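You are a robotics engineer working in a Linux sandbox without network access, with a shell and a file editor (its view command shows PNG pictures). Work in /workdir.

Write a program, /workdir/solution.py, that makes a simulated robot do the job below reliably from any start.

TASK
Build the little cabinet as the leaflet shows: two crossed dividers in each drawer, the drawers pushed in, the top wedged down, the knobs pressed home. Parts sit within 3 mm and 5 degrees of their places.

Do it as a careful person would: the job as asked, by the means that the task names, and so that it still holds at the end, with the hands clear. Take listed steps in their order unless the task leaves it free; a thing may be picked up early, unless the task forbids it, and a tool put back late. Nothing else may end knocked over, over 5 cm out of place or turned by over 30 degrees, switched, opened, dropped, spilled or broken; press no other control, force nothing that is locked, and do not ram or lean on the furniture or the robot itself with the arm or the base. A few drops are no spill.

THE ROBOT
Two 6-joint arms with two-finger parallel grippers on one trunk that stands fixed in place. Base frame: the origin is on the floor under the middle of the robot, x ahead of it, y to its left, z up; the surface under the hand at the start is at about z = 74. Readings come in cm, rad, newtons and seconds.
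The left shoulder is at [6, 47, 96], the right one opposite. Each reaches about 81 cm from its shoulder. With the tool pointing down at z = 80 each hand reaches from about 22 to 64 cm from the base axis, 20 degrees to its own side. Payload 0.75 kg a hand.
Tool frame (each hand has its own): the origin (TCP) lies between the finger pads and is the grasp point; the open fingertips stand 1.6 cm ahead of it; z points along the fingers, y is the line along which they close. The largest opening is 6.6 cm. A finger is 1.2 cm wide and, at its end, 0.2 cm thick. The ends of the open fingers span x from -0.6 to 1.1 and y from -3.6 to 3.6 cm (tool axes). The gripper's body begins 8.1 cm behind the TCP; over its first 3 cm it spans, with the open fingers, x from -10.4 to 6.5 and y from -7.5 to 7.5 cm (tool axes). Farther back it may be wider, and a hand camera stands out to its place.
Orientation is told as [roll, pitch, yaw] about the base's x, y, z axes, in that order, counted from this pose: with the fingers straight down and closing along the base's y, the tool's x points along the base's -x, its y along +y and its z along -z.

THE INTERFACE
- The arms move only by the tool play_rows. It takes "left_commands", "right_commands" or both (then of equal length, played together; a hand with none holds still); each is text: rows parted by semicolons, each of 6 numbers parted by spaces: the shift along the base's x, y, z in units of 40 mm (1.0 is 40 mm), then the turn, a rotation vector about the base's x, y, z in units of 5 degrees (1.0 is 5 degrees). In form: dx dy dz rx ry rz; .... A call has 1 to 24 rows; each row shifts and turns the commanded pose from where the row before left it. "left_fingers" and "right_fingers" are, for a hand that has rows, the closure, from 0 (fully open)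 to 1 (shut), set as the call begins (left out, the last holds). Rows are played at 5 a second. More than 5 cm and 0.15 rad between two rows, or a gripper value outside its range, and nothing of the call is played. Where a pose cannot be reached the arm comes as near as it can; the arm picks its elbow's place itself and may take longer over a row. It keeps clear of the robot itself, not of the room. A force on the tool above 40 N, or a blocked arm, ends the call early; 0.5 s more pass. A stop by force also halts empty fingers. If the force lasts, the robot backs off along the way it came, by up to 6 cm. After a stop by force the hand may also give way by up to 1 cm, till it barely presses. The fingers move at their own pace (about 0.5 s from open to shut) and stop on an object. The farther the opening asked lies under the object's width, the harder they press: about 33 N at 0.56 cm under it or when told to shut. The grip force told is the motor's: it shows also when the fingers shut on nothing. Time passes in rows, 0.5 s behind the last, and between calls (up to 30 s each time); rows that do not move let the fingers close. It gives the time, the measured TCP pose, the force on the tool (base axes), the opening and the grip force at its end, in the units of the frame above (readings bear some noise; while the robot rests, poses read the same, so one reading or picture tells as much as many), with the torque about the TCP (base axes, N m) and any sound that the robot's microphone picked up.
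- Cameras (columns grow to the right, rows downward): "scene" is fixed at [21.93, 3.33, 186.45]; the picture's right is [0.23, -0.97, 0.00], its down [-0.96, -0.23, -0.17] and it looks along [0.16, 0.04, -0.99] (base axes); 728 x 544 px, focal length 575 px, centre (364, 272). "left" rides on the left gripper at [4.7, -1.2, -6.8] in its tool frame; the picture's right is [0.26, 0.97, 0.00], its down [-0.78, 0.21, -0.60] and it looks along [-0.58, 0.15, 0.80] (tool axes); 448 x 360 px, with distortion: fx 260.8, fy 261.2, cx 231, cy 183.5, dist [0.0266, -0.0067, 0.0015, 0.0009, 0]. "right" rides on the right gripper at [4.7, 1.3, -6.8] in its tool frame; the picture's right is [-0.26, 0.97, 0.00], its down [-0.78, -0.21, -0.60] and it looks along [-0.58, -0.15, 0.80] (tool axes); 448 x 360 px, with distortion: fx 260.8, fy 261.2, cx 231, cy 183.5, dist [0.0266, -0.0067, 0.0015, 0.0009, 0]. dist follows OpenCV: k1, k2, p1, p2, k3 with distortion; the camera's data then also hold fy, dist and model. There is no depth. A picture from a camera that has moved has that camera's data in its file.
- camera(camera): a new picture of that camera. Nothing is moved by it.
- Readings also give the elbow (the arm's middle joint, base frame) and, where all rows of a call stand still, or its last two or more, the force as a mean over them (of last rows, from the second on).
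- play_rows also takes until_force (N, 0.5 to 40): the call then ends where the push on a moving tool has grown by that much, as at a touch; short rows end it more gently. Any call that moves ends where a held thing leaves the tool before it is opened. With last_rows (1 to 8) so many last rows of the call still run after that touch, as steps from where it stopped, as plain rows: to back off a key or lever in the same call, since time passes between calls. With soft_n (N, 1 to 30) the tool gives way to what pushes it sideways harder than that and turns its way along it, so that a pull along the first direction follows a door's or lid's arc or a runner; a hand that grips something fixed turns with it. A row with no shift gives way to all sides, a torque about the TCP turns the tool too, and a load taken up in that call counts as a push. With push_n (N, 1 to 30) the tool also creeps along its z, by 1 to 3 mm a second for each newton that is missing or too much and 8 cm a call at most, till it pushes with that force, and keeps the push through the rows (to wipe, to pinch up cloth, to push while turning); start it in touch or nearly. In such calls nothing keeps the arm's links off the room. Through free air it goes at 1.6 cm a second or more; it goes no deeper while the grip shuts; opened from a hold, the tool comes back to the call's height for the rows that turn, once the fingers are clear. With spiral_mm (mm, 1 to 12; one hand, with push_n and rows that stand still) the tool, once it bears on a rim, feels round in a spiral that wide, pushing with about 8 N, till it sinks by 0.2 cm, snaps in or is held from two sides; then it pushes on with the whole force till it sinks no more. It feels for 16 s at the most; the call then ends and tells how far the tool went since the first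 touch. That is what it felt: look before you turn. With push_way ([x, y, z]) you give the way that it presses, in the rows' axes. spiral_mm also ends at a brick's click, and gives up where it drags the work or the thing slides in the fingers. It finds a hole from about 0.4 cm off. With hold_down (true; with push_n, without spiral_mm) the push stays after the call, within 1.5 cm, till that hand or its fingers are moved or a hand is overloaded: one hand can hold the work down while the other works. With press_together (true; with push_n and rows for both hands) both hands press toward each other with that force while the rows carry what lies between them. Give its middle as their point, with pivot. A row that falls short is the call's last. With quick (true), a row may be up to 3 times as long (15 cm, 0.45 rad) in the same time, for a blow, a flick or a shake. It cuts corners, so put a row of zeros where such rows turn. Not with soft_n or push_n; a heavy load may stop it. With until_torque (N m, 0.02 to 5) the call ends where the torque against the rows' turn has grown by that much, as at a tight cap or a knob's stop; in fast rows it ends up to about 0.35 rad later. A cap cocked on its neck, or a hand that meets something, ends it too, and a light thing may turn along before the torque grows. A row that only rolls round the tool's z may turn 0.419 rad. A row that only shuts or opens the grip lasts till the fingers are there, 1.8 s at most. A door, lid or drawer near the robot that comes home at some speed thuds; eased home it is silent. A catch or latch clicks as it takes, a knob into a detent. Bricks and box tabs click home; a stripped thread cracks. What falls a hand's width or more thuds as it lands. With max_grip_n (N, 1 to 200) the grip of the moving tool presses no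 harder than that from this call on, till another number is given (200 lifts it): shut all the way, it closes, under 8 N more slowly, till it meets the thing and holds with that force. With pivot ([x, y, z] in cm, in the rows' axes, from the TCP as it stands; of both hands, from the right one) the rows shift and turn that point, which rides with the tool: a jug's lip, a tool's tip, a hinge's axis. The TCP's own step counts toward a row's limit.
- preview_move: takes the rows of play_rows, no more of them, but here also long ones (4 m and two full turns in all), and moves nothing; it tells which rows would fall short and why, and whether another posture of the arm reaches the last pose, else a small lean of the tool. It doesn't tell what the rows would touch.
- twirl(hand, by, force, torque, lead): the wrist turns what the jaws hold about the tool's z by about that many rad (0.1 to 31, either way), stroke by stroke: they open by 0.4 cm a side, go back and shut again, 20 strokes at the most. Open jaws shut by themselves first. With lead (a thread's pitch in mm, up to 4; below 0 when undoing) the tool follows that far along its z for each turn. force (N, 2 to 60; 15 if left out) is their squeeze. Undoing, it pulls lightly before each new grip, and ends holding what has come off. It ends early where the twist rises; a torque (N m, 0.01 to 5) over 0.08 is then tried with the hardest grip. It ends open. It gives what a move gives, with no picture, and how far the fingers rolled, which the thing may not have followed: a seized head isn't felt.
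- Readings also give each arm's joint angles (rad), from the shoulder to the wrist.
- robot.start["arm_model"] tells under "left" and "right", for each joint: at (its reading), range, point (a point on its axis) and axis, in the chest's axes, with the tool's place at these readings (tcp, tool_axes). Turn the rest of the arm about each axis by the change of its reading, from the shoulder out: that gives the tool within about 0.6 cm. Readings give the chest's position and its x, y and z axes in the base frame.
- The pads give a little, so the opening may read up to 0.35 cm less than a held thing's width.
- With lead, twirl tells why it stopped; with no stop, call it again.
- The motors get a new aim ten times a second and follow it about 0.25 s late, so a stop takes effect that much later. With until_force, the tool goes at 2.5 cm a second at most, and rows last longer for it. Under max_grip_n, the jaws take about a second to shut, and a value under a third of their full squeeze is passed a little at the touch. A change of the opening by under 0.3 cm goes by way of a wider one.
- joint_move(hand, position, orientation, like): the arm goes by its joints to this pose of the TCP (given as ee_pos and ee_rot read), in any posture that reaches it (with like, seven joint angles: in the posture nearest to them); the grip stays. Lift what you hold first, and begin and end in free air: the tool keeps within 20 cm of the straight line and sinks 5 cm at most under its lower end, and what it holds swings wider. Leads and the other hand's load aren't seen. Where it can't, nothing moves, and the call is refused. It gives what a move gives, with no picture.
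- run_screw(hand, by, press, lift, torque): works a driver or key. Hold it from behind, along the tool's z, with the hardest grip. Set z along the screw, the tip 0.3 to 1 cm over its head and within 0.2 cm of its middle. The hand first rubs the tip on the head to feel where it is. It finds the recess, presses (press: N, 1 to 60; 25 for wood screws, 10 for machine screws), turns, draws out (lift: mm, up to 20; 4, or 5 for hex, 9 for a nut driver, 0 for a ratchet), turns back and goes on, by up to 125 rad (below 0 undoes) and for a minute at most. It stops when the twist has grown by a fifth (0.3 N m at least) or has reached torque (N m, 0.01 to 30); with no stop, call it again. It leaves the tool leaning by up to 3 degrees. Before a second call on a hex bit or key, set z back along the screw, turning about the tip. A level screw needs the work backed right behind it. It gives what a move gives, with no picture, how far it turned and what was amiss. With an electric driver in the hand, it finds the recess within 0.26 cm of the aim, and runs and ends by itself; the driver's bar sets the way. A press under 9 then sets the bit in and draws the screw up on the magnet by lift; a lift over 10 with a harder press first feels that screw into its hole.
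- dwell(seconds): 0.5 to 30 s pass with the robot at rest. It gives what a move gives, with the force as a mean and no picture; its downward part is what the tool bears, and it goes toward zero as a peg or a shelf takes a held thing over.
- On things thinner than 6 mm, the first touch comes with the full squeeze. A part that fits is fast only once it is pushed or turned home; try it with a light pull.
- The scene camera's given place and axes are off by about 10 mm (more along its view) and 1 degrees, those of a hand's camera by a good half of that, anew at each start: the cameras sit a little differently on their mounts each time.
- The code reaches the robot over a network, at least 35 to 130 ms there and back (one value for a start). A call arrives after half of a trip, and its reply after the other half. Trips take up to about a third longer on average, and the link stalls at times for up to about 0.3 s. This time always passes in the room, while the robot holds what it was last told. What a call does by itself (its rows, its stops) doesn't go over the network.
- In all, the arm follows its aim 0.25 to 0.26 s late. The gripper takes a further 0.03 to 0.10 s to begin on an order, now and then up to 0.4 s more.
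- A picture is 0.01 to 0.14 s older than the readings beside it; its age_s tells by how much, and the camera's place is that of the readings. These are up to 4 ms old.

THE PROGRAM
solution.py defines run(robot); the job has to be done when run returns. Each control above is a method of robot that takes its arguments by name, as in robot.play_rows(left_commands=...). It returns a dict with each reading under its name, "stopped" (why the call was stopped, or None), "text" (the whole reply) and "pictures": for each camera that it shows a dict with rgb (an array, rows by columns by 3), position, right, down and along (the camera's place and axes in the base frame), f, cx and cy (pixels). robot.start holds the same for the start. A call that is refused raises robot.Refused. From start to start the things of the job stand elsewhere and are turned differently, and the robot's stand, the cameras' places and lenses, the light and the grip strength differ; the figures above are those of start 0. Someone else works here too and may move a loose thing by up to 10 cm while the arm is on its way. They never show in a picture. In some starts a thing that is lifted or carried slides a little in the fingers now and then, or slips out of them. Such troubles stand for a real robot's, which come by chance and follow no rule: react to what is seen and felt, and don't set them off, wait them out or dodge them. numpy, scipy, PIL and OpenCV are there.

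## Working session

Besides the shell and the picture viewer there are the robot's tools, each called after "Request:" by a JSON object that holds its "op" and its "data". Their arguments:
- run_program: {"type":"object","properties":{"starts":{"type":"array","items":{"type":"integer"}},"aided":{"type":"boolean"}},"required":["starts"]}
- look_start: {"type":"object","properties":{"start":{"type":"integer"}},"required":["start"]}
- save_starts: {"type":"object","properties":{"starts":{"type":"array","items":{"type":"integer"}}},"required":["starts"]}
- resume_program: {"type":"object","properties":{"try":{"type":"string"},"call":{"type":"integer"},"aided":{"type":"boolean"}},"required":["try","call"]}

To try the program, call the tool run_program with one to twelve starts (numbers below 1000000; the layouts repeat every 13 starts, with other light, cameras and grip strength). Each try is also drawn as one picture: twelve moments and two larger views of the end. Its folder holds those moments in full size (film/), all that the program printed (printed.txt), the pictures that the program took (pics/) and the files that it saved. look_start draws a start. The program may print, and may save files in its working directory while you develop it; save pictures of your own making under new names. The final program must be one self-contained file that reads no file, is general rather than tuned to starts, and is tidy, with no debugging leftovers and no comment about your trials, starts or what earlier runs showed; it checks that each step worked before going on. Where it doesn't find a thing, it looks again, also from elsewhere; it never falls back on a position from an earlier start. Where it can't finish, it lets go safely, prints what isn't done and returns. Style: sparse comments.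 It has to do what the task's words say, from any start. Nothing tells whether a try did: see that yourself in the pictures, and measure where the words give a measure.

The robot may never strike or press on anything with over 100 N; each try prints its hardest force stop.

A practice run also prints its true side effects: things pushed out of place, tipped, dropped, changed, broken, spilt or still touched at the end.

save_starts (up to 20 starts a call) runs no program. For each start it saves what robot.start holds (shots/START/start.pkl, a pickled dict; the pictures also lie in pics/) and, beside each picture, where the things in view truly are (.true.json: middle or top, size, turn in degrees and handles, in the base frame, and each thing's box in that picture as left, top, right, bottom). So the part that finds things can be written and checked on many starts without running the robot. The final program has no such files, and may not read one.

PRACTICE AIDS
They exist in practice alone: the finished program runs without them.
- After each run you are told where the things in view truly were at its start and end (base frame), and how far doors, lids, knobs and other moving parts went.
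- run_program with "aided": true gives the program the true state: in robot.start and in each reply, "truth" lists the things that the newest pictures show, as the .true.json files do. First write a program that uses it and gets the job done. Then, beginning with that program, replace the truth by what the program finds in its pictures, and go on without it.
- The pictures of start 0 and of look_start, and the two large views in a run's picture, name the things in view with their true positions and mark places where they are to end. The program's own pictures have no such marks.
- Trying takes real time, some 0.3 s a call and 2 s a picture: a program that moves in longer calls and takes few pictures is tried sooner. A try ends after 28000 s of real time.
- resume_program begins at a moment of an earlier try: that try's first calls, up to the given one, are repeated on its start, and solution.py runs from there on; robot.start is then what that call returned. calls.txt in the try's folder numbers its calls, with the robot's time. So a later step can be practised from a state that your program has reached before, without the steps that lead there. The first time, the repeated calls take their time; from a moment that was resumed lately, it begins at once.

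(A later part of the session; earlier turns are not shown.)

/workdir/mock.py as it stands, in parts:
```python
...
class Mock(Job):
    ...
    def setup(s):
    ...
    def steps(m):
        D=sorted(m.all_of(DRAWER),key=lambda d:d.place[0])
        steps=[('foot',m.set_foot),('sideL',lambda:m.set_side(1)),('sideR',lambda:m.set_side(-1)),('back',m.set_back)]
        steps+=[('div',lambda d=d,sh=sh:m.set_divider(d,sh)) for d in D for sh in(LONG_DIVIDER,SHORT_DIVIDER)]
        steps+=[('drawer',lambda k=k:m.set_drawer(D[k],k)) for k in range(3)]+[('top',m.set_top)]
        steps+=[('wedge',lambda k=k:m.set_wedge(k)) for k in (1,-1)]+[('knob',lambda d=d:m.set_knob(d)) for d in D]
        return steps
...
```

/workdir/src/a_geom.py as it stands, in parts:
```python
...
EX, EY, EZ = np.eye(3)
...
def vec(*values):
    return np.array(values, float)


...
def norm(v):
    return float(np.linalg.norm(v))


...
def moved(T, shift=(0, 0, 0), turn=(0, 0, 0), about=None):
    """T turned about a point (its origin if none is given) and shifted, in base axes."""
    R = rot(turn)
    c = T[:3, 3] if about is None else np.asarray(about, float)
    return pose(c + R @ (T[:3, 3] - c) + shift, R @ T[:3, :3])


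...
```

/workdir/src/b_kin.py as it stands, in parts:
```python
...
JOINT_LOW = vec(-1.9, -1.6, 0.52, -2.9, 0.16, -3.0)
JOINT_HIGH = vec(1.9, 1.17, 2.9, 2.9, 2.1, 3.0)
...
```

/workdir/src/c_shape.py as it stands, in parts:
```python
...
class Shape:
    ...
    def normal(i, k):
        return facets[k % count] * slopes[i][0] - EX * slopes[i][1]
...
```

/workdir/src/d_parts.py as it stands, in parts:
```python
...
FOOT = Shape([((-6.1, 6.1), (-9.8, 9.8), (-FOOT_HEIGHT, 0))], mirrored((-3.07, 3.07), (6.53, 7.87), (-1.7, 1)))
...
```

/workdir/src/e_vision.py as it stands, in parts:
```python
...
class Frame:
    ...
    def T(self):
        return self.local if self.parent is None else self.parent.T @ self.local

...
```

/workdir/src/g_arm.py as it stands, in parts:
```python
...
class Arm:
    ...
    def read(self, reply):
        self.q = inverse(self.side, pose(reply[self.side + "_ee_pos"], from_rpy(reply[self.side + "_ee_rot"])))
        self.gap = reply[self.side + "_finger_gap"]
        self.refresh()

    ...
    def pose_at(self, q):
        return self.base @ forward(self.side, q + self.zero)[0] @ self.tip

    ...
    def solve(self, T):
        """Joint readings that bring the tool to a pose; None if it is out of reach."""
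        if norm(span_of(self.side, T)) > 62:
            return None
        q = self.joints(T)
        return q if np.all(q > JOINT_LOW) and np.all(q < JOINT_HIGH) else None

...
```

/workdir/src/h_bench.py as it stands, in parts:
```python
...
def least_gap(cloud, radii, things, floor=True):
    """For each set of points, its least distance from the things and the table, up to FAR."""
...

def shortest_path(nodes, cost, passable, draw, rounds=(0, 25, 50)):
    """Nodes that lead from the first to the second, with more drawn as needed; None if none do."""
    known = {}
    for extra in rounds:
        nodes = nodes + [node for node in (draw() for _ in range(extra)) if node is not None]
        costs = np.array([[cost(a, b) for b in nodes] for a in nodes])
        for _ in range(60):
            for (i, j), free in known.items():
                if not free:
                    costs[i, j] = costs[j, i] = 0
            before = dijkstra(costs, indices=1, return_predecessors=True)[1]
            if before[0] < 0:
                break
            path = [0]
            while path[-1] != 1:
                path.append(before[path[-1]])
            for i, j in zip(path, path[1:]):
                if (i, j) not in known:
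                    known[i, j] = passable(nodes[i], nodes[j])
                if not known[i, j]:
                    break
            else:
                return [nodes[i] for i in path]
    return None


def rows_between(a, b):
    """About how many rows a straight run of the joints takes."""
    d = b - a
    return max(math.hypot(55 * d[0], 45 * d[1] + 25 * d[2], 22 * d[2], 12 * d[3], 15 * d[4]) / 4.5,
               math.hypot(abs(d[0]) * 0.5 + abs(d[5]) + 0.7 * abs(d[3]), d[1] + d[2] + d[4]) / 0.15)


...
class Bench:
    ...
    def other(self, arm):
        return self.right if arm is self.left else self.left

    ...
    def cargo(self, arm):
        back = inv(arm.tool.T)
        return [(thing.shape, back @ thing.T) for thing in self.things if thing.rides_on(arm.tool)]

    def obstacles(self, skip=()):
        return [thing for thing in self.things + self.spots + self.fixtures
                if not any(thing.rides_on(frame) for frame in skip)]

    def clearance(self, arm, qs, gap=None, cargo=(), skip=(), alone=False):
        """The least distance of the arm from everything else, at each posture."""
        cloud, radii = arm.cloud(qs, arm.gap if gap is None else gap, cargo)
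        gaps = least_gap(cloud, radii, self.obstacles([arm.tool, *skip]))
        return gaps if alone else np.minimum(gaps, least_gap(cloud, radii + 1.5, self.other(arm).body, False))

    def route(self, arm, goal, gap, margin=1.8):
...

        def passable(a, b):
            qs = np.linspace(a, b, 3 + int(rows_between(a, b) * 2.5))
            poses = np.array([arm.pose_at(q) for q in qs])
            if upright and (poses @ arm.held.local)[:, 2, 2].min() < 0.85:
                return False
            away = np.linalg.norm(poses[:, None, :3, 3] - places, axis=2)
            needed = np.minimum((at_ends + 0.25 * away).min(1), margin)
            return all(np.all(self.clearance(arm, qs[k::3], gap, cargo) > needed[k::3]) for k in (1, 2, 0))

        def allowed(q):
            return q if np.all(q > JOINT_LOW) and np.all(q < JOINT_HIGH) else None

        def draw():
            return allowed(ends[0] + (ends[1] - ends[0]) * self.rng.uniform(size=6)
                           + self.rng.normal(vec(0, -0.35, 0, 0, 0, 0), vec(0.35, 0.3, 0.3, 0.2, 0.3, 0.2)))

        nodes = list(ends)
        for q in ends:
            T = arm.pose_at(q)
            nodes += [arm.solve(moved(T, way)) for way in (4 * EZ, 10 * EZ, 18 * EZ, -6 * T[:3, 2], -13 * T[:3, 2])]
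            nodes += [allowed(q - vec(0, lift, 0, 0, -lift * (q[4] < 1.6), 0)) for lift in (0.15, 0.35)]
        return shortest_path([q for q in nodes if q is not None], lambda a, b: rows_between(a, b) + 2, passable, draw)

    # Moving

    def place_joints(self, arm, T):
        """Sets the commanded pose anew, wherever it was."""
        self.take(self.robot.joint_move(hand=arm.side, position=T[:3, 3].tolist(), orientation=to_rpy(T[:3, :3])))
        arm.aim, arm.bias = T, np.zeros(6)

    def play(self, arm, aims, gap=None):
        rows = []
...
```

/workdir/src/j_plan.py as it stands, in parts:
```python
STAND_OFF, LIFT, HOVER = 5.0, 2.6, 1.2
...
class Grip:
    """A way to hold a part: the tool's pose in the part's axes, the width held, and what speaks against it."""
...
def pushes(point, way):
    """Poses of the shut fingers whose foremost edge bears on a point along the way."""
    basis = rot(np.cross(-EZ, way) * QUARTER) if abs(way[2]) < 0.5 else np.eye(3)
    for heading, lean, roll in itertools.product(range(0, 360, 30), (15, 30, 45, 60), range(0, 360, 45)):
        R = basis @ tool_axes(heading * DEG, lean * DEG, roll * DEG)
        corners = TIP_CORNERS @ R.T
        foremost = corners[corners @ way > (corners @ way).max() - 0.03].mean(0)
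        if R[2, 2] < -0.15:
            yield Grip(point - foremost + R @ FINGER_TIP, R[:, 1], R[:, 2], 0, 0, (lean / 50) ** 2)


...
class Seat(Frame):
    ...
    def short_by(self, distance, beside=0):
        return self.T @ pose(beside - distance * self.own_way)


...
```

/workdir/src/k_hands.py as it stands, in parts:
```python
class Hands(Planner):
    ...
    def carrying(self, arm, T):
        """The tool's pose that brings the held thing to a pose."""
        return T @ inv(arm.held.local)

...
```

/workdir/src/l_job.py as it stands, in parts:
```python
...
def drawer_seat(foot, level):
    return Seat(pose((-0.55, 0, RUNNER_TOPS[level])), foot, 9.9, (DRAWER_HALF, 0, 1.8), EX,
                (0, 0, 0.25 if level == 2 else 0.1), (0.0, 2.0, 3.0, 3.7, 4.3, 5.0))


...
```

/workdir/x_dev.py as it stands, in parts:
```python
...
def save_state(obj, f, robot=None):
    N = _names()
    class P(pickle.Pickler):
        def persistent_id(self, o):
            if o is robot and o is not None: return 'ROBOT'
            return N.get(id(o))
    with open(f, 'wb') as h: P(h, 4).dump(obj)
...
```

```bash
cd /workdir && cat x_dev.py mock.py dev.py show.py x1.py x2.py build.py; ls runs | tail -30
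```

```text
import pickle, os, sys, time, traceback, io
np.set_printoptions(precision=2, suppress=True, linewidth=200)
_G = globals()
def _names():
    N = {}
    for k, v in list(_G.items()):
        if isinstance(v, Shape) or (isinstance(v, type) and v.__module__ == Shape.__module__): N.setdefault(id(v), k)
    for k in ('SIDES', 'FINGERS'):
        for s in (1, -1): N[id(_G[k][s])] = f'{k}[{s}]'
    return N
def save_state(obj, f, robot=None):
    N = _names()
    class P(pickle.Pickler):
        def persistent_id(self, o):
            if o is robot and o is not None: return 'ROBOT'
            return N.get(id(o))
    with open(f, 'wb') as h: P(h, 4).dump(obj)
def load_state(f, robot=None):
    class U(pickle.Unpickler):
        def persistent_load(self, k): return robot if k == 'ROBOT' else eval(k, _G)
    return U(open(f, 'rb')).load()
def _vget(self):
    d = dict(self.__dict__); d.pop('image'); d['_maps'] = {}; return d
def _vset(self, d):
    self.__dict__.update(d)
    self.image = cv2.GaussianBlur(self.rgb.astype(np.float32), (0, 0), 0.7)
    self.image *= 110 / max(50.0, float(np.percentile(self.image, 65)))
View.__getstate__, View.__setstate__ = _vget, _vset
def overlay(v, things, sc=1.4, step=4):
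    im = cv2.resize(np.ascontiguousarray(v.rgb[:, :, ::-1]), None, fx=sc, fy=sc, interpolation=cv2.INTER_CUBIC)
    o = Outline(v, things, things, (), step)
    for p in (o.pixels + 0.5) * sc - 0.5: cv2.circle(im, (int(p[0] * 16), int(p[1] * 16)), 9, (255, 0, 0), -1, cv2.LINE_AA, 4)
    return im[::-1, ::-1].copy() if v.size[0] < 500 else im
def log(*a):
    with open('log.txt', 'a') as f: print(*a, file=f)
def start_number():
    try: return int(os.getcwd().split('start')[-1].split('/')[0].split('_')[0])
    except Exception: return None
class Dev(Job):
    n = 0; calls = 0; t = 0.0; last = {}
    def take(self, reply):
        self.calls += 1; self.t = reply['time']; self.last = {k: v for k, v in reply.items() if k not in ('pictures', 'arm_model')}
        txt = reply.get('text', '')
        if reply.get('stopped') or any(w in txt.lower() for w in ('sound', 'click', 'thud', 'heard')):
            log('   !!', self.calls - 1, reply.get('stopped'), [l for l in txt.splitlines() if not l.startswith(('left_', 'right_', 'chest', 'time'))])
        return super().take(reply)
    def view(self, arm=None):
        self.calls += 1
        return super().view(arm)
    def say(self, *a): log('%5.0f c%-4d' % (self.t, self.calls - 1), *a)
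    def learn(self, views, near=False):
        self.n += 1; t = time.process_time()
        keep = getattr(self, 'views', None); self.views = views
        save_state(self, f'k{self.n:03d}.pkl', self.robot)
        before = {x: x.T for x in self.things}
        m = super().learn(views, near)
        for k, v in enumerate(views):
            im = overlay(v, self.things); cv2.putText(im, f'{self.n} t={self.t:.0f}', (5, 18), 0, 0.5, (0, 255, 255), 1)
            cv2.imwrite(f'o{self.n:03d}{"abc"[k]}.jpg', im)
        who = ''.join('L' if v.frame is self.left.camera else 'R' if v.frame is self.right.camera else 'S' for v in views)
        self.say(f' look {self.n}{who} {time.process_time() - t:.1f}s', ' '.join('%s %.2f(%.1f)' % (x.name.replace(' ', '_')[:8], s, 10 * np.linalg.norm(
            apply(x.T, x.shape.corners) - apply(before[x], x.shape.corners), axis=1).max()) for x, s in m.items()))
        return m
    def force(self, arm): return np.array(self.last[arm.side + '_ft_force'])
    def lag(self, arm, seat):
        s, b = super().lag(arm, seat)
        self.say('   lag %.2f (depth %.2f)' % (s, seat.depth), 'beside mm', 10 * b, 'turn deg', rotvec((inv(seat.T) @ arm.held.T)[:3, :3]) / DEG, 'F', self.force(arm), 'gap', arm.gap)
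        return s, b
    def grasp(self, thing, plan):
        T = thing.T @ plan.like @ plan.grip.T
        self.say('GRASP', thing.name, plan.arm.side, 'cost %.2f lean %.0f short %.1f' % (plan.cost, math.acos(min(1, -T[2, 2])) / DEG, plan.short), 'tip', apply(plan.grip.T, FINGER_TIP), 'z', plan.grip.T[:3, 2], 'x', plan.grip.T[:3, 0])
        super().grasp(thing, plan)
        self.say('  closed gap', plan.arm.gap, 'grip', self.last[plan.arm.side + '_gripper_force'])
    def confirm(self, things, *arms):
        super().confirm(things, *arms)
        for arm in self.arms:
            if arm.held in things:
                D = arm.held.local @ arm.grip.T @ pose(FINGER_TIP)
                self.say('   in hand mm', 10 * (D[:3, 3] - FINGER_TIP), 'deg', rotvec(D[:3, :3]) / DEG, 'gap', arm.gap)
    def step(self, name, f, *a):
        t = self.t; self.say('=====', name)
        try:
            r = f(*a); print(name, 'ok %.0fs' % (self.t - t), end='; '); self.checkpoint(name); return True
        except Trouble as e:
            print(name, 'TROUBLE', e, end='; '); self.say('TROUBLE', e); return False
        except Exception:
            print(name, 'CRASH', traceback.format_exc()[-600:]); log(traceback.format_exc()); return False
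    def checkpoint(self, name):
        save_state(self, f'cp_{self.calls - 1:04d}_{name.replace(" ", "_")}.pkl', self.robot)
    def snap(self, arm, tag):
        v = self.view(arm); self.views = [v]; save_state(self, f's_{tag}.pkl', self.robot)
        cv2.imwrite(f's_{tag}.jpg', overlay(v, self.things))
exec(open('/workdir/dev.py').read())
KNOBS={0:[(50.6,-24),(36,-42.3),(40,13.2)],1:[(72.3,-22.4),(49,-30),(44,-42)],2:[(45,-23.5),(59.5,-33),(51.2,-41.8)],3:[(66.5,-10.5),(38.9,-38.7),(61,-31.8)],4:[(47.9,-33),(72,-30),(35,-37)],
 5:[(65,-19.7),(55.5,-22.6),(49.7,-24)],6:[(62,-38.2),(38,-40.7),(34,-48)],7:[(68.9,-32.7),(62.5,-41.5),(49,-48)],8:[(31.2,-51.8),(23.7,-3),(36.3,-46.8)],9:[(64.4,-28.6),(42.7,-33),(55,-40)],10:[(32.2,-40.2),(38,-43),(63,-15)],11:[(50,-24),(42,-33),(35,-34)],12:[(60,-24.8),(35,-32.2),(55,-35)]}
WEDGES={9:[(32.7,-47.8,5),(46.4,-49.4,9)]}
class FakeRobot:
    def __init__(s,n): s.start=start(n)
class Mock(Job):
    verbose=True
    def __init__(s,n):
        s.n=n;s.t=0;s.calls=0;s.pics=0;s.worst=9;s.trace=[]
        super().__init__(FakeRobot(n))
    def place_joints(s,arm,T):
        arm.q=inverse(arm.side,T);arm.refresh();s.t+=2
    def follow(s,arm,qs,gap=None,force=(0,0,0)):
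        s.t+=0.2*len(qs)+0.6;s.calls+=1
        if gap is not None:
            arm.gap=gap if gap>0 else s._w
        arm.q=np.array(qs[-1]);arm.refresh()
    def tell(s,what,thing,plan,T):
        if s.verbose: print('    %s %s %s cost %.2f lean %.0f short %.1f'%(what,thing.name,plan.arm.side,plan.cost,math.acos(min(1,-T[2,2]))/DEG,plan.short),'tip',apply(plan.grip.T,FINGER_TIP).round(1),'z',plan.grip.T[:3,2].round(1),'x',plan.grip.T[:3,0].round(1))
        s.trace.append((what+thing.name,plan.arm.side[0],plan.cost))
    def grasp(s,thing,plan):
        s._w=plan.grip.width;s.tell('',thing,plan,thing.T@plan.like@plan.grip.T)
        super().grasp(thing,plan);s._w=0
    def plan_push(s,thing,*a):
        plan=super().plan_push(thing,*a)
        if plan: s.tell('push',thing,plan,thing.T@plan.grip.T)
        return plan
    def look(s,*arms):
        s.pics+=len(arms);s.views=[];return {t:1.0 for t in s.things}
    def setup(s):
        for arm in s.arms: s.place_joints(arm,PARKED[arm.side])
        n=s.n;W=[]
        for t in truth(n):
            x,y,z=t['centre'];a=(t['yaw']+90)*DEG;nm=t['name']
            M=None
            if nm=='cabinet foot': M=[part(FOOT)]
            if nm=='cabinet top': M=[part(TOP)]
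            if nm=='drawer box': M=[part(DRAWER)]
            if nm=='tusk wedge': W.append((x,y,t['yaw']))
            if nm=='cabinet back':
                M=panel_rack();y+=6.2;a=0;s.add(part(KNOB_BLOCK,flat(x-15,y-16.5,74)),spread(0.1,0.01))
            if M:
                M[0].local=flat(x,y,0,a)@M[0].local
                for m in M: s.add(m,spread(0.1,0.01))
        for x,y,a in WEDGES.get(n,W): s.add(part(WEDGE,flat(x,y,74,(a+180)*DEG)),spread(0.1,0.01))
        for x,y in KNOBS[n]: s.add(part(KNOB,flat(x,y,0)@RESTS[KNOB][0]),spread(0.1,0.01))
        x,y,z=[t for t in truth(n) if t['name']=='long divider'][0]['centre']
        M=divider_rack();M[0].local=flat(x+11.22,y,74)
        for m in M: s.add(m,spread(0.1,0.01))
        R=s.the(PANEL_RACK).place;edge=R[0]-27.3
        s.table=(FIELD[...,0]>edge)&(FIELD[...,1]>-45)&(FIELD[...,0]<75)
        s.fixtures.append(Frame(np.eye(4),None,Shape(pieces=[[(x+0.25*r,y+R[1]+13.5,74+r) for x,y in((R[0]+19,7),(R[0]+19,50),(90,7),(90,50)) for r in(0,30)]])))
    def steps(m):
        D=sorted(m.all_of(DRAWER),key=lambda d:d.place[0])
        steps=[('foot',m.set_foot),('sideL',lambda:m.set_side(1)),('sideR',lambda:m.set_side(-1)),('back',m.set_back)]
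        steps+=[('div',lambda d=d,sh=sh:m.set_divider(d,sh)) for d in D for sh in(LONG_DIVIDER,SHORT_DIVIDER)]
        steps+=[('drawer',lambda k=k:m.set_drawer(D[k],k)) for k in range(3)]+[('top',m.set_top)]
        steps+=[('wedge',lambda k=k:m.set_wedge(k)) for k in (1,-1)]+[('knob',lambda d=d:m.set_knob(d)) for d in D]
        return steps
if __name__=='__main__':
  Mock.verbose='-q' not in sys.argv
  for n in [int(a) for a in sys.argv[1:] if a.isdigit()]:
    m=Mock(n);m.setup();t00=time.time()
    for name,f in m.steps():
        t=time.time();t0=m.t
        try: f()
        except Trouble as e: print('  !!',name,e);break
        if m.verbose: print('  ',name,'cpu %.1f sim %.0f'%(time.time()-t,m.t-t0))
    F=m.the(FOOT);print(n,'site',F.place[:2].round(0),round(yaw_of(F.T)/DEG),'sim %.0f cpu %.0f'%(m.t,time.time()-t00),' '.join('%s:%s%.1f'%(a.replace(' ','')[:5],b,c) for a,b,c in m.trace))
import pickle,json,glob,sys,os,time
import numpy as np
np.set_printoptions(precision=3,suppress=True,linewidth=170)
for _f in sorted(glob.glob('/workdir/src/*.py')):
    exec(compile(open(_f).read(),_f,'exec'))
def loadpic(f):
    f=f.replace('.png','')
    p=json.load(open(f+'.json'));p['rgb']=cv2.imread(f+'.png')[:,:,::-1].copy();return p
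def start(s): return pickle.load(open(f'/workdir/shots/{s}/start.pkl','rb'))
def truth(s):
    seen={}
    for c in ['scene','left','right']:
        for t in json.load(open(f'/workdir/shots/{s}/pics/000_{c}.true.json'))['things']: seen[(t['name'],tuple(t['centre']))]=t
    return [seen[k] for k in sorted(seen)]
def draw(v,shown,things=None,sc=1.4,step=4,col=(255,0,0)):
    im=cv2.resize(np.ascontiguousarray(v.rgb[:,:,::-1]),None,fx=sc,fy=sc,interpolation=cv2.INTER_CUBIC)
    o=Outline(v,shown,shown if things is None else things,(),step)
    for p in (o.pixels+0.5)*sc-0.5: cv2.circle(im,(int(p[0]*16),int(p[1]*16)),10,col,-1,cv2.LINE_AA,4)
    return im[::-1,::-1].copy() if v.size[0]<500 else im
def grid(ims,cols,out='/workdir/v/a.png'):
    ims=list(ims)
    while len(ims)%cols: ims.append(ims[0]*0)
    cv2.imwrite(out,np.vstack([np.hstack(ims[i:i+cols]) for i in range(0,len(ims),cols)]))
def label(im,t):
    cv2.putText(im,str(t),(5,18),0,0.5,(0,255,255),1);return im
def true_world(s):
    W=[];tr=truth(s)
    for t in tr:
        x,y,z=t['centre'];a=(t['yaw']+90)*DEG;n=t['name']
        if n=='cabinet foot': W.append(Frame(flat(x,y,76.2,a),None,FOOT,'foot'))
        if n=='cabinet top': W.append(Frame(flat(x,y,74,a),None,TOP,'top'))
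        if n=='drawer box': W.append(Frame(flat(x,y,74,a),None,DRAWER,'drawer'))
        if n=='cabinet back':
            R=Frame(flat(x,y+6.2,74),None,PANEL_RACK,'rack');W.append(R)
            W+=[Frame(pose((0,6,2.2)),R,SIDES[1],'sideL'),Frame(pose((0,-1,2.2)),R,SIDES[-1],'sideR'),Frame(pose((0,-6.0,0.55),rot(EX*0.037)@rot(EZ*-math.pi/2)),R,BACK,'back')]
    x,y,z=[t for t in tr if t['name']=='long divider'][0]['centre']
    R=Frame(flat(x+11.22,y,74),None,DIVIDER_RACK,'drack');W.append(R)
    W+=[Frame(pose((-11.22+4.5*i,0,0.6)),R,(LONG_DIVIDER,SHORT_DIVIDER)[i%2],'div') for i in range(6)]
    return W
def scatter(x,y,title='',w=300,h=220,c=None,yl=None,line=False):
    im=np.full((h,w,3),255,np.uint8);x=np.array(x,float);y=np.array(y,float)
    x0,x1=x.min(),x.max()+1e-9;y0,y1=yl or (y.min(),y.max()+1e-9)
    P=np.c_[10+(x-x0)/(x1-x0)*(w-20),h-20-(y-y0)/(y1-y0)*(h-40)].astype(int)
    col=np.zeros((len(x),3)) if c is None else cv2.applyColorMap((255*(np.array(c,float)-np.min(c))/(np.ptp(np.array(c,float))+1e-9)).astype(np.uint8)[:,None],cv2.COLORMAP_JET)[:,0]
    for p,k in zip(P,col): cv2.circle(im,tuple(map(int,p)),2,tuple(map(int,k)),-1)
    if line: cv2.polylines(im,[P.astype(np.int32)],False,(0,0,0))
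    cv2.putText(im,f'{title} y[{y0:.3g},{y1:.3g}]',(3,12),0,0.4,(0,0,200),1);cv2.putText(im,f'x[{x0:.3g},{x1:.3g}]',(3,h-4),0,0.4,(0,0,200),1)
    cv2.rectangle(im,(0,0),(w-1,h-1),(150,150,150));return im
exec(open('/workdir/x_dev.py').read())
def crop(v,p,half=30,sc=10,things=(),gamma=0.55,step=1.5):
    c=np.round(v.project(np.array(p,float))).astype(int)
    M=np.array([[sc,0,(half-c[0]+0.5)*sc-0.5],[0,sc,(half-c[1]+0.5)*sc-0.5]],float)
    im=cv2.warpAffine(np.ascontiguousarray(v.rgb[:,:,::-1]),M,(int(2*half*sc),)*2,flags=cv2.INTER_CUBIC)
    im=(255*(im/255.)**gamma).astype(np.uint8)
    if things:
        o=Outline(v,things,things,(),step)
        for q in o.pixels@M[:,:2].T+M[:,2]: cv2.circle(im,(int(q[0]*16),int(q[1]*16)),16,(255,0,0),-1,cv2.LINE_AA,4)
    return im[::-1,::-1].copy()
import sys,cv2,numpy as np,glob
d=sys.argv[1];cols=int(sys.argv[2]);ims=[]
for n in sys.argv[3:]:
    fs=sorted(glob.glob(f'{d}/o{int(n):03d}*.jpg')) if n.isdigit() else sorted(glob.glob(f'{d}/{n}'))
    for f in fs: ims.append(cv2.resize(cv2.imread(f),(627,504)))
while len(ims)%cols: ims.append(ims[0]*0)
cv2.imwrite('/workdir/v/a.png',np.vstack([np.hstack(ims[i:i+cols]) for i in range(0,len(ims),cols)]))
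def run(robot):
    j = Dev(robot); print(os.getcwd(), os.path.exists('/workdir/dev.py'))
    if not j.step('begin', j.begin): return
    log(j.spots)
    if not j.step('survey', j.find_arm_errors): return
    for a in j.arms: log(a.side, a.zero / DEG)
    D = sorted(j.all_of(DRAWER), key=lambda d: d.place[0])
    foot = j.named('foot')
    kind = 'A' if abs(foot.place[0] - 45) < 1.6 and abs(foot.place[1] - 7) < 2 else 'C' if foot.place[0] > 48 else 'B'
    log('kind', kind, foot.place)
    if kind == 'A':
        j.step('foot', j.set_foot) and j.step('sideL', j.set_side, 1) and j.step('sideR', j.set_side, -1)
        for k, h in enumerate((-25, 0, 25)):
            w = rot(EZ * h * DEG) @ rot(EY * 20 * DEG) @ EX
            if j.observe(j.left if h <= 0 else j.right, [foot], foot.place + 6 * EZ, 17, lambda a: 15 * a @ w): j.snap(j.left if h <= 0 else j.right, f'carcass{k}')
    if kind == 'B':
        for d in D[:2]:
            for sh in (LONG_DIVIDER, SHORT_DIVIDER):
                if not j.step('div', j.set_divider, d, sh): return
    if kind == 'C':
        arm = j.right
        for k, (xy, yaw) in enumerate(j.spots[:5]):
            if xy[1] > 5: continue
            p = vec(*xy, TABLE + 1)
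            h0 = math.atan2(*(p - SHOULDER['right'])[1::-1])
            for i, (h, dip) in enumerate(((0, 60), (-1, 25), (1, 25))):
                w = rot(EZ * (h0 + h)) @ rot(EY * dip * DEG) @ EX
                probe = Frame(pose(p), None, KNOB)
                if j.observe(arm, [probe], p, 13, lambda a: 15 * a @ w):
                    j.look(arm); j.snap(arm, f'small{k}_{i}')
        j.park(arm)
        j.travel(j.right, j.right.solve(pose((36, -2, 98), tool_axes(1.2, 0.3))))
        for i, (h, dip, gap) in enumerate(((-90, 10, 6.6), (-90, 10, 0), (-30, 10, 0), (-30, 10, 6.6), (-140, 15, 1.2))):
            j.rest(j.right, gap, 3)
            w = rot(EZ * h * DEG) @ rot(EY * dip * DEG) @ EX
            probe = Frame(j.right.tool.T, None, PALM)
            if j.observe(j.left, [probe], apply(j.right.tool.T, (0, 0, -8)), 26, lambda a: 15 * a @ w): j.snap(j.left, f'hand{i}')
        j.park(j.left)
        top = j.named('top'); seat = Seat(top.T.copy(), None, 0.0)
        j.step('top', lambda: j.shift(top, seat, j.plan(top, seat)))
        j.park(j.right)
        seat = Seat(D[0].T.copy(), None, 0.0)
        j.step('drawer', lambda: j.shift(D[0], seat, j.plan(D[0], seat)))
def run(robot):
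    j = Dev(robot)
    if not j.step('begin', j.begin): return
    if not j.step('survey', j.find_arm_errors): return
    j.look(None); j.note_small_parts(j.views[0]); j.checkpoint('ready')
    log([(s.shape is KNOB, s.place) for s in j.candidates(j.views[0])])
import sys
files=sys.argv[1:]
out='\n\n'.join(open(f if f.endswith('.py') else f'/workdir/src/{f}.py').read().strip('\n')+'\n' for f in files)
open('/workdir/solution.py','w').write(out)
compile(out,'solution.py','exec')
print(len(out.splitlines()),'lines')
002_start1
003_start0
004_start4
005_start4
006_start10
006_start2
006_start4
007_start15
007_start4
008_start0
008_start2
008_start4
009_start0
009_start2
009_start4
010_start0
010_start1
010_start2
010_start3
010_start4
010_start5
010_start6
011_start10
011_start11
011_start12
011_start7
011_start8
011_start9
```

View /workdir/start0/pics/000_scene.png

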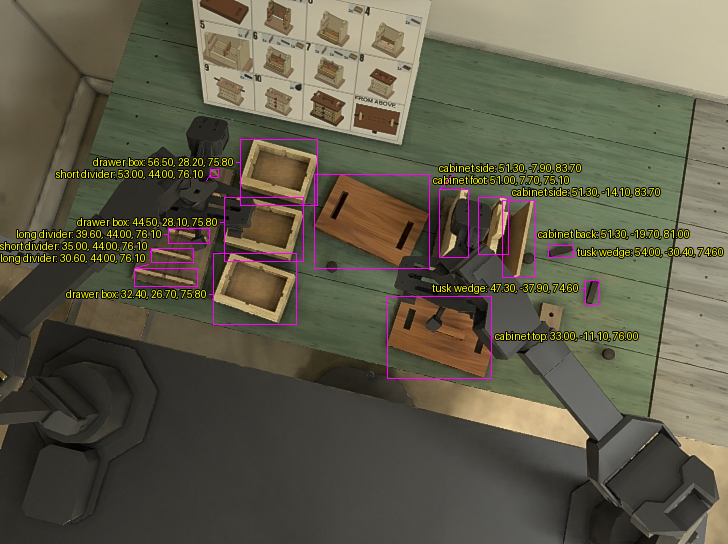

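```bash
cd /workdir && cat > t16.py <<'EOF'
import sys
sys.argv=['x']
exec(open('/workdir/mock.py').read().split("if __name__")[0])
m=Mock(2);m.setup()
S=m.steps()
for name,f in S[:10]: f()
save_state(m,'/tmp/m2.pkl',m.robot) if False else None
import traceback
try: S[10][1]()
except Trouble: traceback.print_exc()
for a in m.arms: print(a.side,a.q,a.tool.place,a.held and a.held.name)
arm=m.left
seat=drawer_seat(m.the(FOOT),0)
q=arm.solve(m.carrying(arm, seat.short_by(seat.depth + HOVER, seat.entry)))
print(q, m.clearance(arm,[arm.q,q],None,m.cargo(arm)))
print(seat.T)
EOF
time python3 t16.py
```

```text
     foot left cost 1.23 lean 0 short 0.0 tip [ 0.   8.8 -1.3] z [ 0.  0. -1.] x [-1.  0.  0.]
     left side right cost 1.40 lean 50 short 0.0 tip [ 0.   0.8 14.3] z [ 0.   0.8 -0.6] x [-0.   0.6  0.8]
     right side right cost 0.55 lean 20 short 0.0 tip [ 0.   0.3 14. ] z [ 0.   0.3 -0.9] x [ 0.  -0.9 -0.3]
     back right cost 2.13 lean 50 short 2.1 tip [ 0.   0.8 11.5] z [ 0.   0.8 -0.6] x [ 0.  -0.6 -0.8]
     long divider left cost 0.87 lean 0 short 0.0 tip [0.  1.5 1.4] z [ 0.  0. -1.] x [ 0. -1.  0.]
     short divider left cost 0.80 lean 0 short 0.0 tip [ 0.  -1.8  1.4] z [ 0.  0. -1.] x [-0.  1.  0.]
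     long divider left cost 0.76 lean 0 short 0.0 tip [0.  1.5 1.4] z [ 0.  0. -1.] x [ 0. -1.  0.]
     short divider left cost 0.75 lean 0 short 0.0 tip [ 0.  -1.8  1.4] z [ 0.  0. -1.] x [-0.  1.  0.]
     long divider left cost 1.16 lean 0 short 0.0 tip [0.  1.5 1.4] z [ 0.  0. -1.] x [ 0. -1.  0.]
     short divider left cost 0.99 lean 10 short 0.0 tip [0.  1.6 1.4] z [ 0.  -0.2 -1. ] x [ 0.   1.  -0.2]
     drawer left cost 2.01 lean 0 short 5.0 tip [-4.  -1.9  1.6] z [ 0.  0. -1.] x [-0.  1.  0.]
left [-0.82  0.27  2.2   0.    0.66  0.6 ] [28.15 23.44 79.67] drawer
right [-0.22 -0.44  1.97  0.    1.61 -0.22] [ 28. -52. 107.] None
[-1.13  0.65  1.51  0.    0.97  0.44] [2.6 0.7]
[[ 1.    0.    0.   41.45]
 [ 0.    1.    0.    6.  ]
 [ 0.    0.    1.   76.2 ]
 [ 0.    0.    0.    1.  ]]Traceback (most recent call last):
  File "/workdir/t16.py", line 9, in <module>
    try: S[10][1]()
         ~~~~~~~~^^
  File "<string>", line 58, in <lambda>
  File "/workdir/src/l_job.py", line 79, in set_drawer
    if self.mount(drawer, seat, watched=True).short:
       ~~~~~~~~~~^^^^^^^^^^^^^^^^^^^^^^^^^^^^
  File "/workdir/src/k_hands.py", line 174, in mount
    self.peck(arm, seat, self.approach(arm, seat, watched))
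                         ~~~~~~~~~~~~~^^^^^^^^^^^^^^^^^^^^
  File "/workdir/src/k_hands.py", line 82, in approach
    self.travel(arm, arm.solve(self.carrying(arm, seat.short_by(seat.depth + HOVER, seat.entry))))
    ~~~~~~~~~~~^^^^^^^^^^^^^^^^^^^^^^^^^^^^^^^^^^^^^^^^^^^^^^^^^^^^^^^^^^^^^^^^^^^^^^^^^^^^^^^^^^^
  File "/workdir/src/h_bench.py", line 228, in travel
    raise Trouble(f"the {arm.side} arm finds no free way")
Trouble: the left arm finds no free way

real	0m15.029s
user	0m14.101s
sys	0m0.814s
```

```bash
cd /workdir && python3 - <<'EOF'
import re
s=open('src/h_bench.py').read()
s=s.replace("""        def draw():
            return allowed(""","""        def draw():
            if self.rng.uniform() < 0.4:
                return arm.solve(moved(arm.pose_at(ends[self.rng.integers(2)]), self.rng.normal(5 * EZ, 4)))
            return allowed(""")
s=s.replace("for way in (4 * EZ, 10 * EZ, 18 * EZ, -6 * T[:3, 2], -13 * T[:3, 2])]",
"for way in (4 * EZ, 10 * EZ, 18 * EZ, vec(-3, 0, 4),\n                                                           -6 * T[:3, 2], -13 * T[:3, 2])]")
open('src/h_bench.py','w').write(s)
EOF
time python3 mock.py 2 2>&1 | tail -32
```

```text
     foot left cost 1.23 lean 0 short 0.0 tip [ 0.   8.8 -1.3] z [ 0.  0. -1.] x [-1.  0.  0.]
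   foot cpu 2.3 sim 17
     left side right cost 1.40 lean 50 short 0.0 tip [ 0.   0.8 14.3] z [ 0.   0.8 -0.6] x [-0.   0.6  0.8]
   sideL cpu 0.7 sim 31
     right side right cost 0.55 lean 20 short 0.0 tip [ 0.   0.3 14. ] z [ 0.   0.3 -0.9] x [ 0.  -0.9 -0.3]
   sideR cpu 5.5 sim 22
     back right cost 2.13 lean 50 short 2.1 tip [ 0.   0.8 11.5] z [ 0.   0.8 -0.6] x [ 0.  -0.6 -0.8]
   back cpu 2.0 sim 35
     long divider left cost 0.87 lean 0 short 0.0 tip [0.  1.5 1.4] z [ 0.  0. -1.] x [ 0. -1.  0.]
   div cpu 0.4 sim 24
     short divider left cost 0.80 lean 0 short 0.0 tip [ 0.  -1.8  1.4] z [ 0.  0. -1.] x [-0.  1.  0.]
   div cpu 0.4 sim 26
     long divider left cost 0.76 lean 0 short 0.0 tip [0.  1.5 1.4] z [ 0.  0. -1.] x [ 0. -1.  0.]
   div cpu 0.6 sim 25
     short divider left cost 0.75 lean 0 short 0.0 tip [ 0.  -1.8  1.4] z [ 0.  0. -1.] x [-0.  1.  0.]
   div cpu 0.6 sim 25
     long divider left cost 1.16 lean 0 short 0.0 tip [0.  1.5 1.4] z [ 0.  0. -1.] x [ 0. -1.  0.]
   div cpu 0.4 sim 24
     short divider left cost 0.99 lean 10 short 0.0 tip [0.  1.6 1.4] z [ 0.  -0.2 -1. ] x [ 0.   1.  -0.2]
   div cpu 0.4 sim 26
     drawer left cost 2.01 lean 0 short 5.0 tip [-4.  -1.9  1.6] z [ 0.  0. -1.] x [-0.  1.  0.]
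    push drawer left cost 2.05 lean 30 short 0.0 tip [-5.3  0.2  2.7] z [ 0.5  0.  -0.9] x [-0.6  0.7 -0.4]
   drawer cpu 3.3 sim 37
     drawer left cost 1.17 lean 0 short 2.0 tip [-4.   1.9  1.6] z [ 0.  0. -1.] x [ 0. -1.  0.]
  !! drawer the left arm finds no free way
2 site [42.  6.] 0 sim 312 cpu 21 foot:l1.2 lefts:r1.4 right:r0.6 back:r2.1 longd:l0.9 short:l0.8 longd:l0.8 short:l0.8 longd:l1.2 short:l1.0 drawe:l2.0 pushd:l2.1 drawe:l1.2
real	0m22.043s
user	0m20.010s
sys	0m0.565s
```

```bash
cd /workdir && cat > t16.py <<'EOF'
import sys
sys.argv=['x']
exec(open('/workdir/mock.py').read().split("if __name__")[0])
Mock.verbose=False
m=Mock(2);m.setup()
S=m.steps()
for name,f in S[:11]: f()
import traceback
try: S[11][1]()
except Trouble: print(traceback.format_exc()[-900:])
for a in m.arms: print(a.side,a.q,a.tool.place,a.held and a.held.name)
arm=m.left
seat=drawer_seat(m.the(FOOT),1)
T=m.carrying(arm, seat.short_by(seat.depth + HOVER, seat.entry))
q=arm.solve(T)
print(q, m.clearance(arm,[arm.q,q],None,m.cargo(arm)))
for w in (vec(-3,0,4),vec(0,0,4),vec(0,0,10)):
  q2=arm.solve(moved(T,w));print(q2, m.clearance(arm,np.linspace(q,q2,6),None,m.cargo(arm)))
for w in (vec(-3,0,4),vec(0,0,4),vec(0,0,10)):
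  q2=arm.solve(moved(arm.tool.T,w));print(q2, m.clearance(arm,np.linspace(arm.q,q2,6),None,m.cargo(arm)))
EOF
time python3 t16.py
```

```text
Traceback (most recent call last):
  File "/workdir/t16.py", line 9, in <module>
    try: S[11][1]()
         ~~~~~~~~^^
  File "<string>", line 58, in <lambda>
  File "/workdir/src/l_job.py", line 79, in set_drawer
    if self.mount(drawer, seat, watched=True).short:
       ~~~~~~~~~~^^^^^^^^^^^^^^^^^^^^^^^^^^^^
  File "/workdir/src/k_hands.py", line 174, in mount
    self.peck(arm, seat, self.approach(arm, seat, watched))
                         ~~~~~~~~~~~~~^^^^^^^^^^^^^^^^^^^^
  File "/workdir/src/k_hands.py", line 82, in approach
    self.travel(arm, arm.solve(self.carrying(arm, seat.short_by(seat.depth + HOVER, seat.entry))))
    ~~~~~~~~~~~^^^^^^^^^^^^^^^^^^^^^^^^^^^^^^^^^^^^^^^^^^^^^^^^^^^^^^^^^^^^^^^^^^^^^^^^^^^^^^^^^^^
  File "/workdir/src/h_bench.py", line 231, in travel
    raise Trouble(f"the {arm.side} arm finds no free way")
Trouble: the left arm finds no free way

left [-0.51  0.44  1.91  0.    0.8  -2.15] [40.6  27.86 79.67] drawer
right [-0.22 -0.44  1.97  0.    1.61 -0.22] [ 28. -52. 107.] None
[-1.09  0.46  1.69  0.    0.99 -2.66] [2.6 1.2]
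[-1.15  0.35  1.71  0.    1.08 -2.72] [1.2  1.79 2.39 2.99 3.   3.  ]
[-1.09  0.39  1.65  0.    1.1  -2.66] [1.2  1.19 1.18 1.18 1.19 1.2 ]
[-1.09  0.32  1.55  0.    1.28 -2.66] [1.2  1.11 1.06 1.06 1.11 1.7 ]
[-0.54  0.28  1.99 -0.    0.86 -2.19] [2.6 3.  3.  3.  3.  3. ]
[-0.51  0.35  1.88 -0.    0.91 -2.15] [2.6 3.  3.  3.  3.  3. ]
[-0.51  0.24  1.81 -0.    1.08 -2.15] [2.6 3.  3.  3.  3.  3. ]
real	0m19.890s
user	0m18.889s
sys	0m0.749s
```

```bash
cd /workdir && python3 - <<'EOF'
s=open('src/h_bench.py').read()
a=s.index("def shortest_path"); b=s.index("def rows_between")
s=s[:a]+'''def shortest_path(ends, batches, cost, passable):
    """Nodes that lead from one end to the other, with more batches of them taken as needed; None if none do."""
    nodes, known = list(ends), {}
    for batch in batches:
        nodes += batch
        costs = np.array([[cost(a, b) for b in nodes] for a in nodes])
        for _ in range(100):
            for (i, j), free in known.items():
                if not free:
                    costs[i, j] = costs[j, i] = 0
            before = dijkstra(costs, indices=1, return_predecessors=True)[1]
            if before[0] < 0:
                break
            path = [0]
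            while path[-1] != 1:
                path.append(before[path[-1]])
            for i, j in zip(path, path[1:]):
                if (i, j) not in known:
                    known[i, j] = passable(nodes[i], nodes[j])
                if not known[i, j]:
                    break
            else:
                return [nodes[i] for i in path]
    return None


'''+s[b:]
a=s.index("        def passable(a, b):"); b=s.index("    # Moving")
s=s[:a]+'''        def free(qs):
            poses = np.array([arm.pose_at(q) for q in qs])
            away = np.linalg.norm(poses[:, None, :3, 3] - places, axis=2)
            clear = self.clearance(arm, qs, gap, cargo) > np.minimum((at_ends + 0.25 * away).min(1), margin)
            return clear & ((poses @ arm.held.local)[:, 2, 2] > 0.85) if upright else clear

        def passable(a, b):
            qs = np.linspace(a, b, 3 + int(rows_between(a, b) * 2.5))
            return all(free(qs[k::3]).all() for k in (1, 2, 0))

        def kept(qs):
            qs = [q for q in qs if q is not None and np.all(q > JOINT_LOW) and np.all(q < JOINT_HIGH)]
            return list(itertools.compress(qs, free(qs))) if qs else []

        def batches():
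            yield []
            poses = [arm.pose_at(q) for q in ends]
            yield kept([arm.solve(moved(T, way)) for T in poses for way in (
                4 * EZ, 10 * EZ, 18 * EZ, vec(-3, 0, 4), vec(-4, 0, 16), -6 * T[:3, 2], -13 * T[:3, 2])]
                + [q - vec(0, lift, 0, 0, -lift * (q[4] < 1.6), 0) for q in ends for lift in (0.15, 0.35)])
            for count in (10, 20, 30):
                mixed = ends[0] + (ends[1] - ends[0]) * self.rng.uniform(size=(2 * count, 6))
                yield kept([arm.solve(moved(T, way)) for T in poses for way in self.rng.normal(5 * EZ, 4, (count // 2, 3))]
                           + list(self.rng.normal(mixed - vec(0, 0.35, 0, 0, 0, 0), vec(0.35, 0.3, 0.3, 0.2, 0.3, 0.2))))
        return shortest_path(ends, batches(), lambda a, b: rows_between(a, b) + 2, passable)

'''+s[b:]
open('src/h_bench.py','w').write(s)
EOF
time python3 mock.py 2 2>&1 | tail -24
```

```text
   sideL cpu 0.8 sim 31
     right side right cost 0.55 lean 20 short 0.0 tip [ 0.   0.3 14. ] z [ 0.   0.3 -0.9] x [ 0.  -0.9 -0.3]
   sideR cpu 6.9 sim 34
     back right cost 2.13 lean 50 short 2.1 tip [ 0.   0.8 11.5] z [ 0.   0.8 -0.6] x [ 0.  -0.6 -0.8]
   back cpu 2.6 sim 37
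     long divider left cost 0.87 lean 0 short 0.0 tip [0.  1.5 1.4] z [ 0.  0. -1.] x [ 0. -1.  0.]
   div cpu 0.4 sim 29
     short divider left cost 0.80 lean 0 short 0.0 tip [ 0.  -1.8  1.4] z [ 0.  0. -1.] x [-0.  1.  0.]
   div cpu 0.4 sim 26
     long divider left cost 0.76 lean 0 short 0.0 tip [0.  1.5 1.4] z [ 0.  0. -1.] x [ 0. -1.  0.]
   div cpu 0.4 sim 25
     short divider left cost 0.75 lean 0 short 0.0 tip [ 0.  -1.8  1.4] z [ 0.  0. -1.] x [-0.  1.  0.]
   div cpu 0.5 sim 25
     long divider left cost 1.16 lean 0 short 0.0 tip [0.  1.5 1.4] z [ 0.  0. -1.] x [ 0. -1.  0.]
   div cpu 0.4 sim 24
     short divider left cost 0.99 lean 10 short 0.0 tip [0.  1.6 1.4] z [ 0.  -0.2 -1. ] x [ 0.   1.  -0.2]
   div cpu 0.4 sim 26
     drawer left cost 2.01 lean 0 short 5.0 tip [-4.  -1.9  1.6] z [ 0.  0. -1.] x [-0.  1.  0.]
    push drawer left cost 2.05 lean 30 short 0.0 tip [-5.3  0.2  2.7] z [ 0.5  0.  -0.9] x [-0.6  0.7 -0.4]
   drawer cpu 2.3 sim 38
     drawer left cost 1.17 lean 0 short 2.0 tip [-4.   1.9  1.6] z [ 0.  0. -1.] x [ 0. -1.  0.]
    push drawer left cost 0.67 lean 75 short 0.0 tip [-5.  -0.   2.5] z [ 1.   0.  -0.3] x [-0.3 -0.  -1. ]
  !! drawer the left arm finds no free way
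2 site [42.  6.] 0 sim 359 cpu 30 foot:l1.2 lefts:r1.4 right:r0.6 back:r2.1 longd:l0.9 short:l0.8 longd:l0.8 short:l0.8 longd:l1.2 short:l1.0 drawe:l2.0 pushd:l2.1 drawe:l1.2 pushd:l0.7
real	0m31.702s
user	0m28.824s
sys	0m0.771s
```

```bash
cd /workdir && sed -i 's/        if R\[2, 2\] < -0.15:\n            yield Grip(point/X/' src/j_plan.py && python3 - <<'EOF'
s=open('/workdir/src/j_plan.py').read()
s=s.replace("""        if R[2, 2] < -0.15:
            yield Grip(point""","""        if R[2, 2] < -0.49:
            yield Grip(point""")
open('/workdir/src/j_plan.py','w').write(s)
EOF
time python3 mock.py 2 2>&1 | tail -20
```

```text
   back cpu 1.3 sim 37
     long divider left cost 0.87 lean 0 short 0.0 tip [0.  1.5 1.4] z [ 0.  0. -1.] x [ 0. -1.  0.]
   div cpu 0.2 sim 29
     short divider left cost 0.80 lean 0 short 0.0 tip [ 0.  -1.8  1.4] z [ 0.  0. -1.] x [-0.  1.  0.]
   div cpu 0.2 sim 26
     long divider left cost 0.76 lean 0 short 0.0 tip [0.  1.5 1.4] z [ 0.  0. -1.] x [ 0. -1.  0.]
   div cpu 0.3 sim 25
     short divider left cost 0.75 lean 0 short 0.0 tip [ 0.  -1.8  1.4] z [ 0.  0. -1.] x [-0.  1.  0.]
   div cpu 0.4 sim 25
     long divider left cost 1.16 lean 0 short 0.0 tip [0.  1.5 1.4] z [ 0.  0. -1.] x [ 0. -1.  0.]
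   div cpu 0.3 sim 24
     short divider left cost 0.99 lean 10 short 0.0 tip [0.  1.6 1.4] z [ 0.  -0.2 -1. ] x [ 0.   1.  -0.2]
   div cpu 0.3 sim 26
     drawer left cost 2.01 lean 0 short 5.0 tip [-4.  -1.9  1.6] z [ 0.  0. -1.] x [-0.  1.  0.]
    push drawer left cost 2.05 lean 30 short 0.0 tip [-5.3  0.2  2.7] z [ 0.5  0.  -0.9] x [-0.6  0.7 -0.4]
   drawer cpu 2.1 sim 38
     drawer left cost 1.17 lean 0 short 2.0 tip [-4.   1.9  1.6] z [ 0.  0. -1.] x [ 0. -1.  0.]
    push drawer left cost 0.89 lean 60 short 0.0 tip [-5.1  0.   2.5] z [ 0.9  0.  -0.5] x [-0.5 -0.  -0.9]
  !! drawer the left arm finds no free way
2 site [42.  6.] 0 sim 359 cpu 19 foot:l1.2 lefts:r1.4 right:r0.6 back:r2.1 longd:l0.9 short:l0.8 longd:l0.8 short:l0.8 longd:l1.2 short:l1.0 drawe:l2.0 pushd:l2.1 drawe:l1.2 pushd:l0.9
real	0m19.828s
user	0m19.553s
sys	0m0.740s
```

```bash
cd /workdir && cat > t16.py <<'EOF'
import sys
N,K=int(sys.argv[1]),int(sys.argv[2])
exec(open('/workdir/mock.py').read().split("if __name__")[0])
Mock.verbose=False
m=Mock(N);m.setup()
S=m.steps()
for name,f in S[:K]: f()
import traceback
orig=Mock.route
def route(s,arm,goal,gap,margin=1.8):
    r=orig(s,arm,goal,gap,margin)
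    if r is None:
        cargo=s.cargo(arm)
        print('FAIL',arm.side,arm.q,goal,arm.tool.place,arm.pose_at(goal)[:3,3],gap,s.clearance(arm,[arm.q,goal],gap,cargo))
        for q in (arm.q,goal):
          cloud,radii=arm.cloud([q],arm.gap if gap is None else gap,cargo)
          print([(t.name,round(least_gap(cloud,radii,[t],False)[0],2)) for t in s.obstacles([arm.tool])+s.other(arm).body if least_gap(cloud,radii,[t],False)[0]<2.5])
    return r
Mock.route=route;Mock.verbose=True
try: S[K][1]()
except Trouble: print(traceback.format_exc()[-700:])
EOF
time python3 t16.py 2 11
```

```text
     drawer left cost 1.17 lean 0 short 2.0 tip [-4.   1.9  1.6] z [ 0.  0. -1.] x [ 0. -1.  0.]
FAIL left [-1.18  0.6   1.7   0.72  0.78 -0.91] [-0.51  0.38  1.9   0.    0.86 -2.15] [32.67  5.97 80.31] [40.6  27.86 82.07] 3.2 [0.39 3.  ]
[('left side', np.float64(1.79)), ('right side', np.float64(1.38)), ('drawer', np.float64(2.02)), ('', np.float64(1.89))]
[]
    push drawer left cost 0.89 lean 60 short 0.0 tip [-5.1  0.   2.5] z [ 0.9  0.  -0.5] x [-0.5 -0.  -0.9]
FAIL left [-0.92  0.55  1.39  0.    1.21 -2.49] [-1.37  0.62  1.81  1.34  1.06 -2.31] [35.55  8.25 87.92] [31.76  6.   84.36] 0 [1.92 1.45]
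[('left side', np.float64(1.92)), ('right side', np.float64(1.95)), ('drawer', np.float64(2.05)), ('short divider', np.float64(2.1))]
[('drawer', np.float64(1.5)), ('', np.float64(1.45))]
FAIL left [-0.92  0.55  1.39  0.    1.21 -2.49] [-1.37  0.62  1.81  1.34  1.06 -2.31] [35.55  8.25 87.92] [31.76  6.   84.36] 0 [1.92 1.45]
[('left side', np.float64(1.92)), ('right side', np.float64(1.95)), ('drawer', np.float64(2.05)), ('short divider', np.float64(2.1))]
[('drawer', np.float64(1.5)), ('', np.float64(1.45))]
Traceback (most recent call last):
  File "/workdir/t16.py", line 20, in <module>
    try: S[K][1]()
         ~~~~~~~^^
  File "<string>", line 58, in <lambda>
  File "/workdir/src/l_job.py", line 80, in set_drawer
    self.push(drawer, seat, vec(-DRAWER_HALF, 0, 2.95))
    ~~~~~~~~~^^^^^^^^^^^^^^^^^^^^^^^^^^^^^^^^^^^^^^^^^^
  File "/workdir/src/k_hands.py", line 147, in push
    self.travel(arm, arm.solve(before(1.5)), 0)
    ~~~~~~~~~~~^^^^^^^^^^^^^^^^^^^^^^^^^^^^^^^^
  File "/workdir/src/h_bench.py", line 231, in travel
    raise Trouble(f"the {arm.side} arm finds no free way")
Trouble: the left arm finds no free way

real	0m19.734s
user	0m19.682s
sys	0m0.540s
```

```bash
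cd /workdir && cat >> t16.py <<'EOF'
arm=m.left;goal=vec(-1.37,0.62,1.81,1.34,1.06,-2.31)
T=arm.pose_at(goal)
for way in (4 * EZ, 10 * EZ, 18 * EZ, vec(-3, 0, 4), vec(-4, 0, 16), -6 * T[:3, 2]):
    q=arm.solve(moved(T,way));print(way,q,None if q is None else m.clearance(arm,np.linspace(goal,q,6),0), None if q is None else m.clearance(arm,np.linspace(arm.q,q,8),0))
print(m.right.tool.place)
EOF
time python3 t16.py 2 11 | tail -8
```

```text
[0. 0. 4.] [-1.37  0.53  1.81  1.29  1.08 -2.2 ] [1.33 1.34 1.35 1.64 2.09 2.37] [ 1.92  0.71  0.01 -0.13  0.15  0.75  1.54  2.37]
[ 0.  0. 10.] [-1.37  0.4   1.77  1.21  1.13 -2.04] [1.33 1.54 2.43 3.   3.   3.  ] [1.92 1.67 1.63 1.83 2.1  2.97 3.   3.  ]
[ 0.  0. 18.] [-1.37  0.28  1.67  1.13  1.22 -1.81] [1.33 2.05 3.   3.   3.   3.  ] [1.92 2.42 2.52 2.78 3.   3.   3.   3.  ]
[-3.  0.  4.] [-1.44  0.51  1.83  1.25  1.13 -2.23] [1.33 0.75 0.96 1.64 1.73 1.9 ] [1.92 0.69 0.33 0.73 1.16 1.82 2.66 1.9 ]
[-4.  0. 16.] [-1.47  0.29  1.73  1.12  1.27 -1.91] [1.33 2.57 3.   3.   3.   3.  ] [1.92 2.49 2.85 3.   3.   3.   3.   3.  ]
[-5.19 -0.03  3.  ] [-1.49  0.53  1.84  1.23  1.16 -2.28] [1.33 0.32 0.56 0.34 0.32 0.9 ] [1.92 0.54 1.05 1.86 2.58 2.24 1.12 0.9 ]
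[ 28. -52. 107.]
real	0m21.777s
user	0m21.616s
sys	0m0.644s
```

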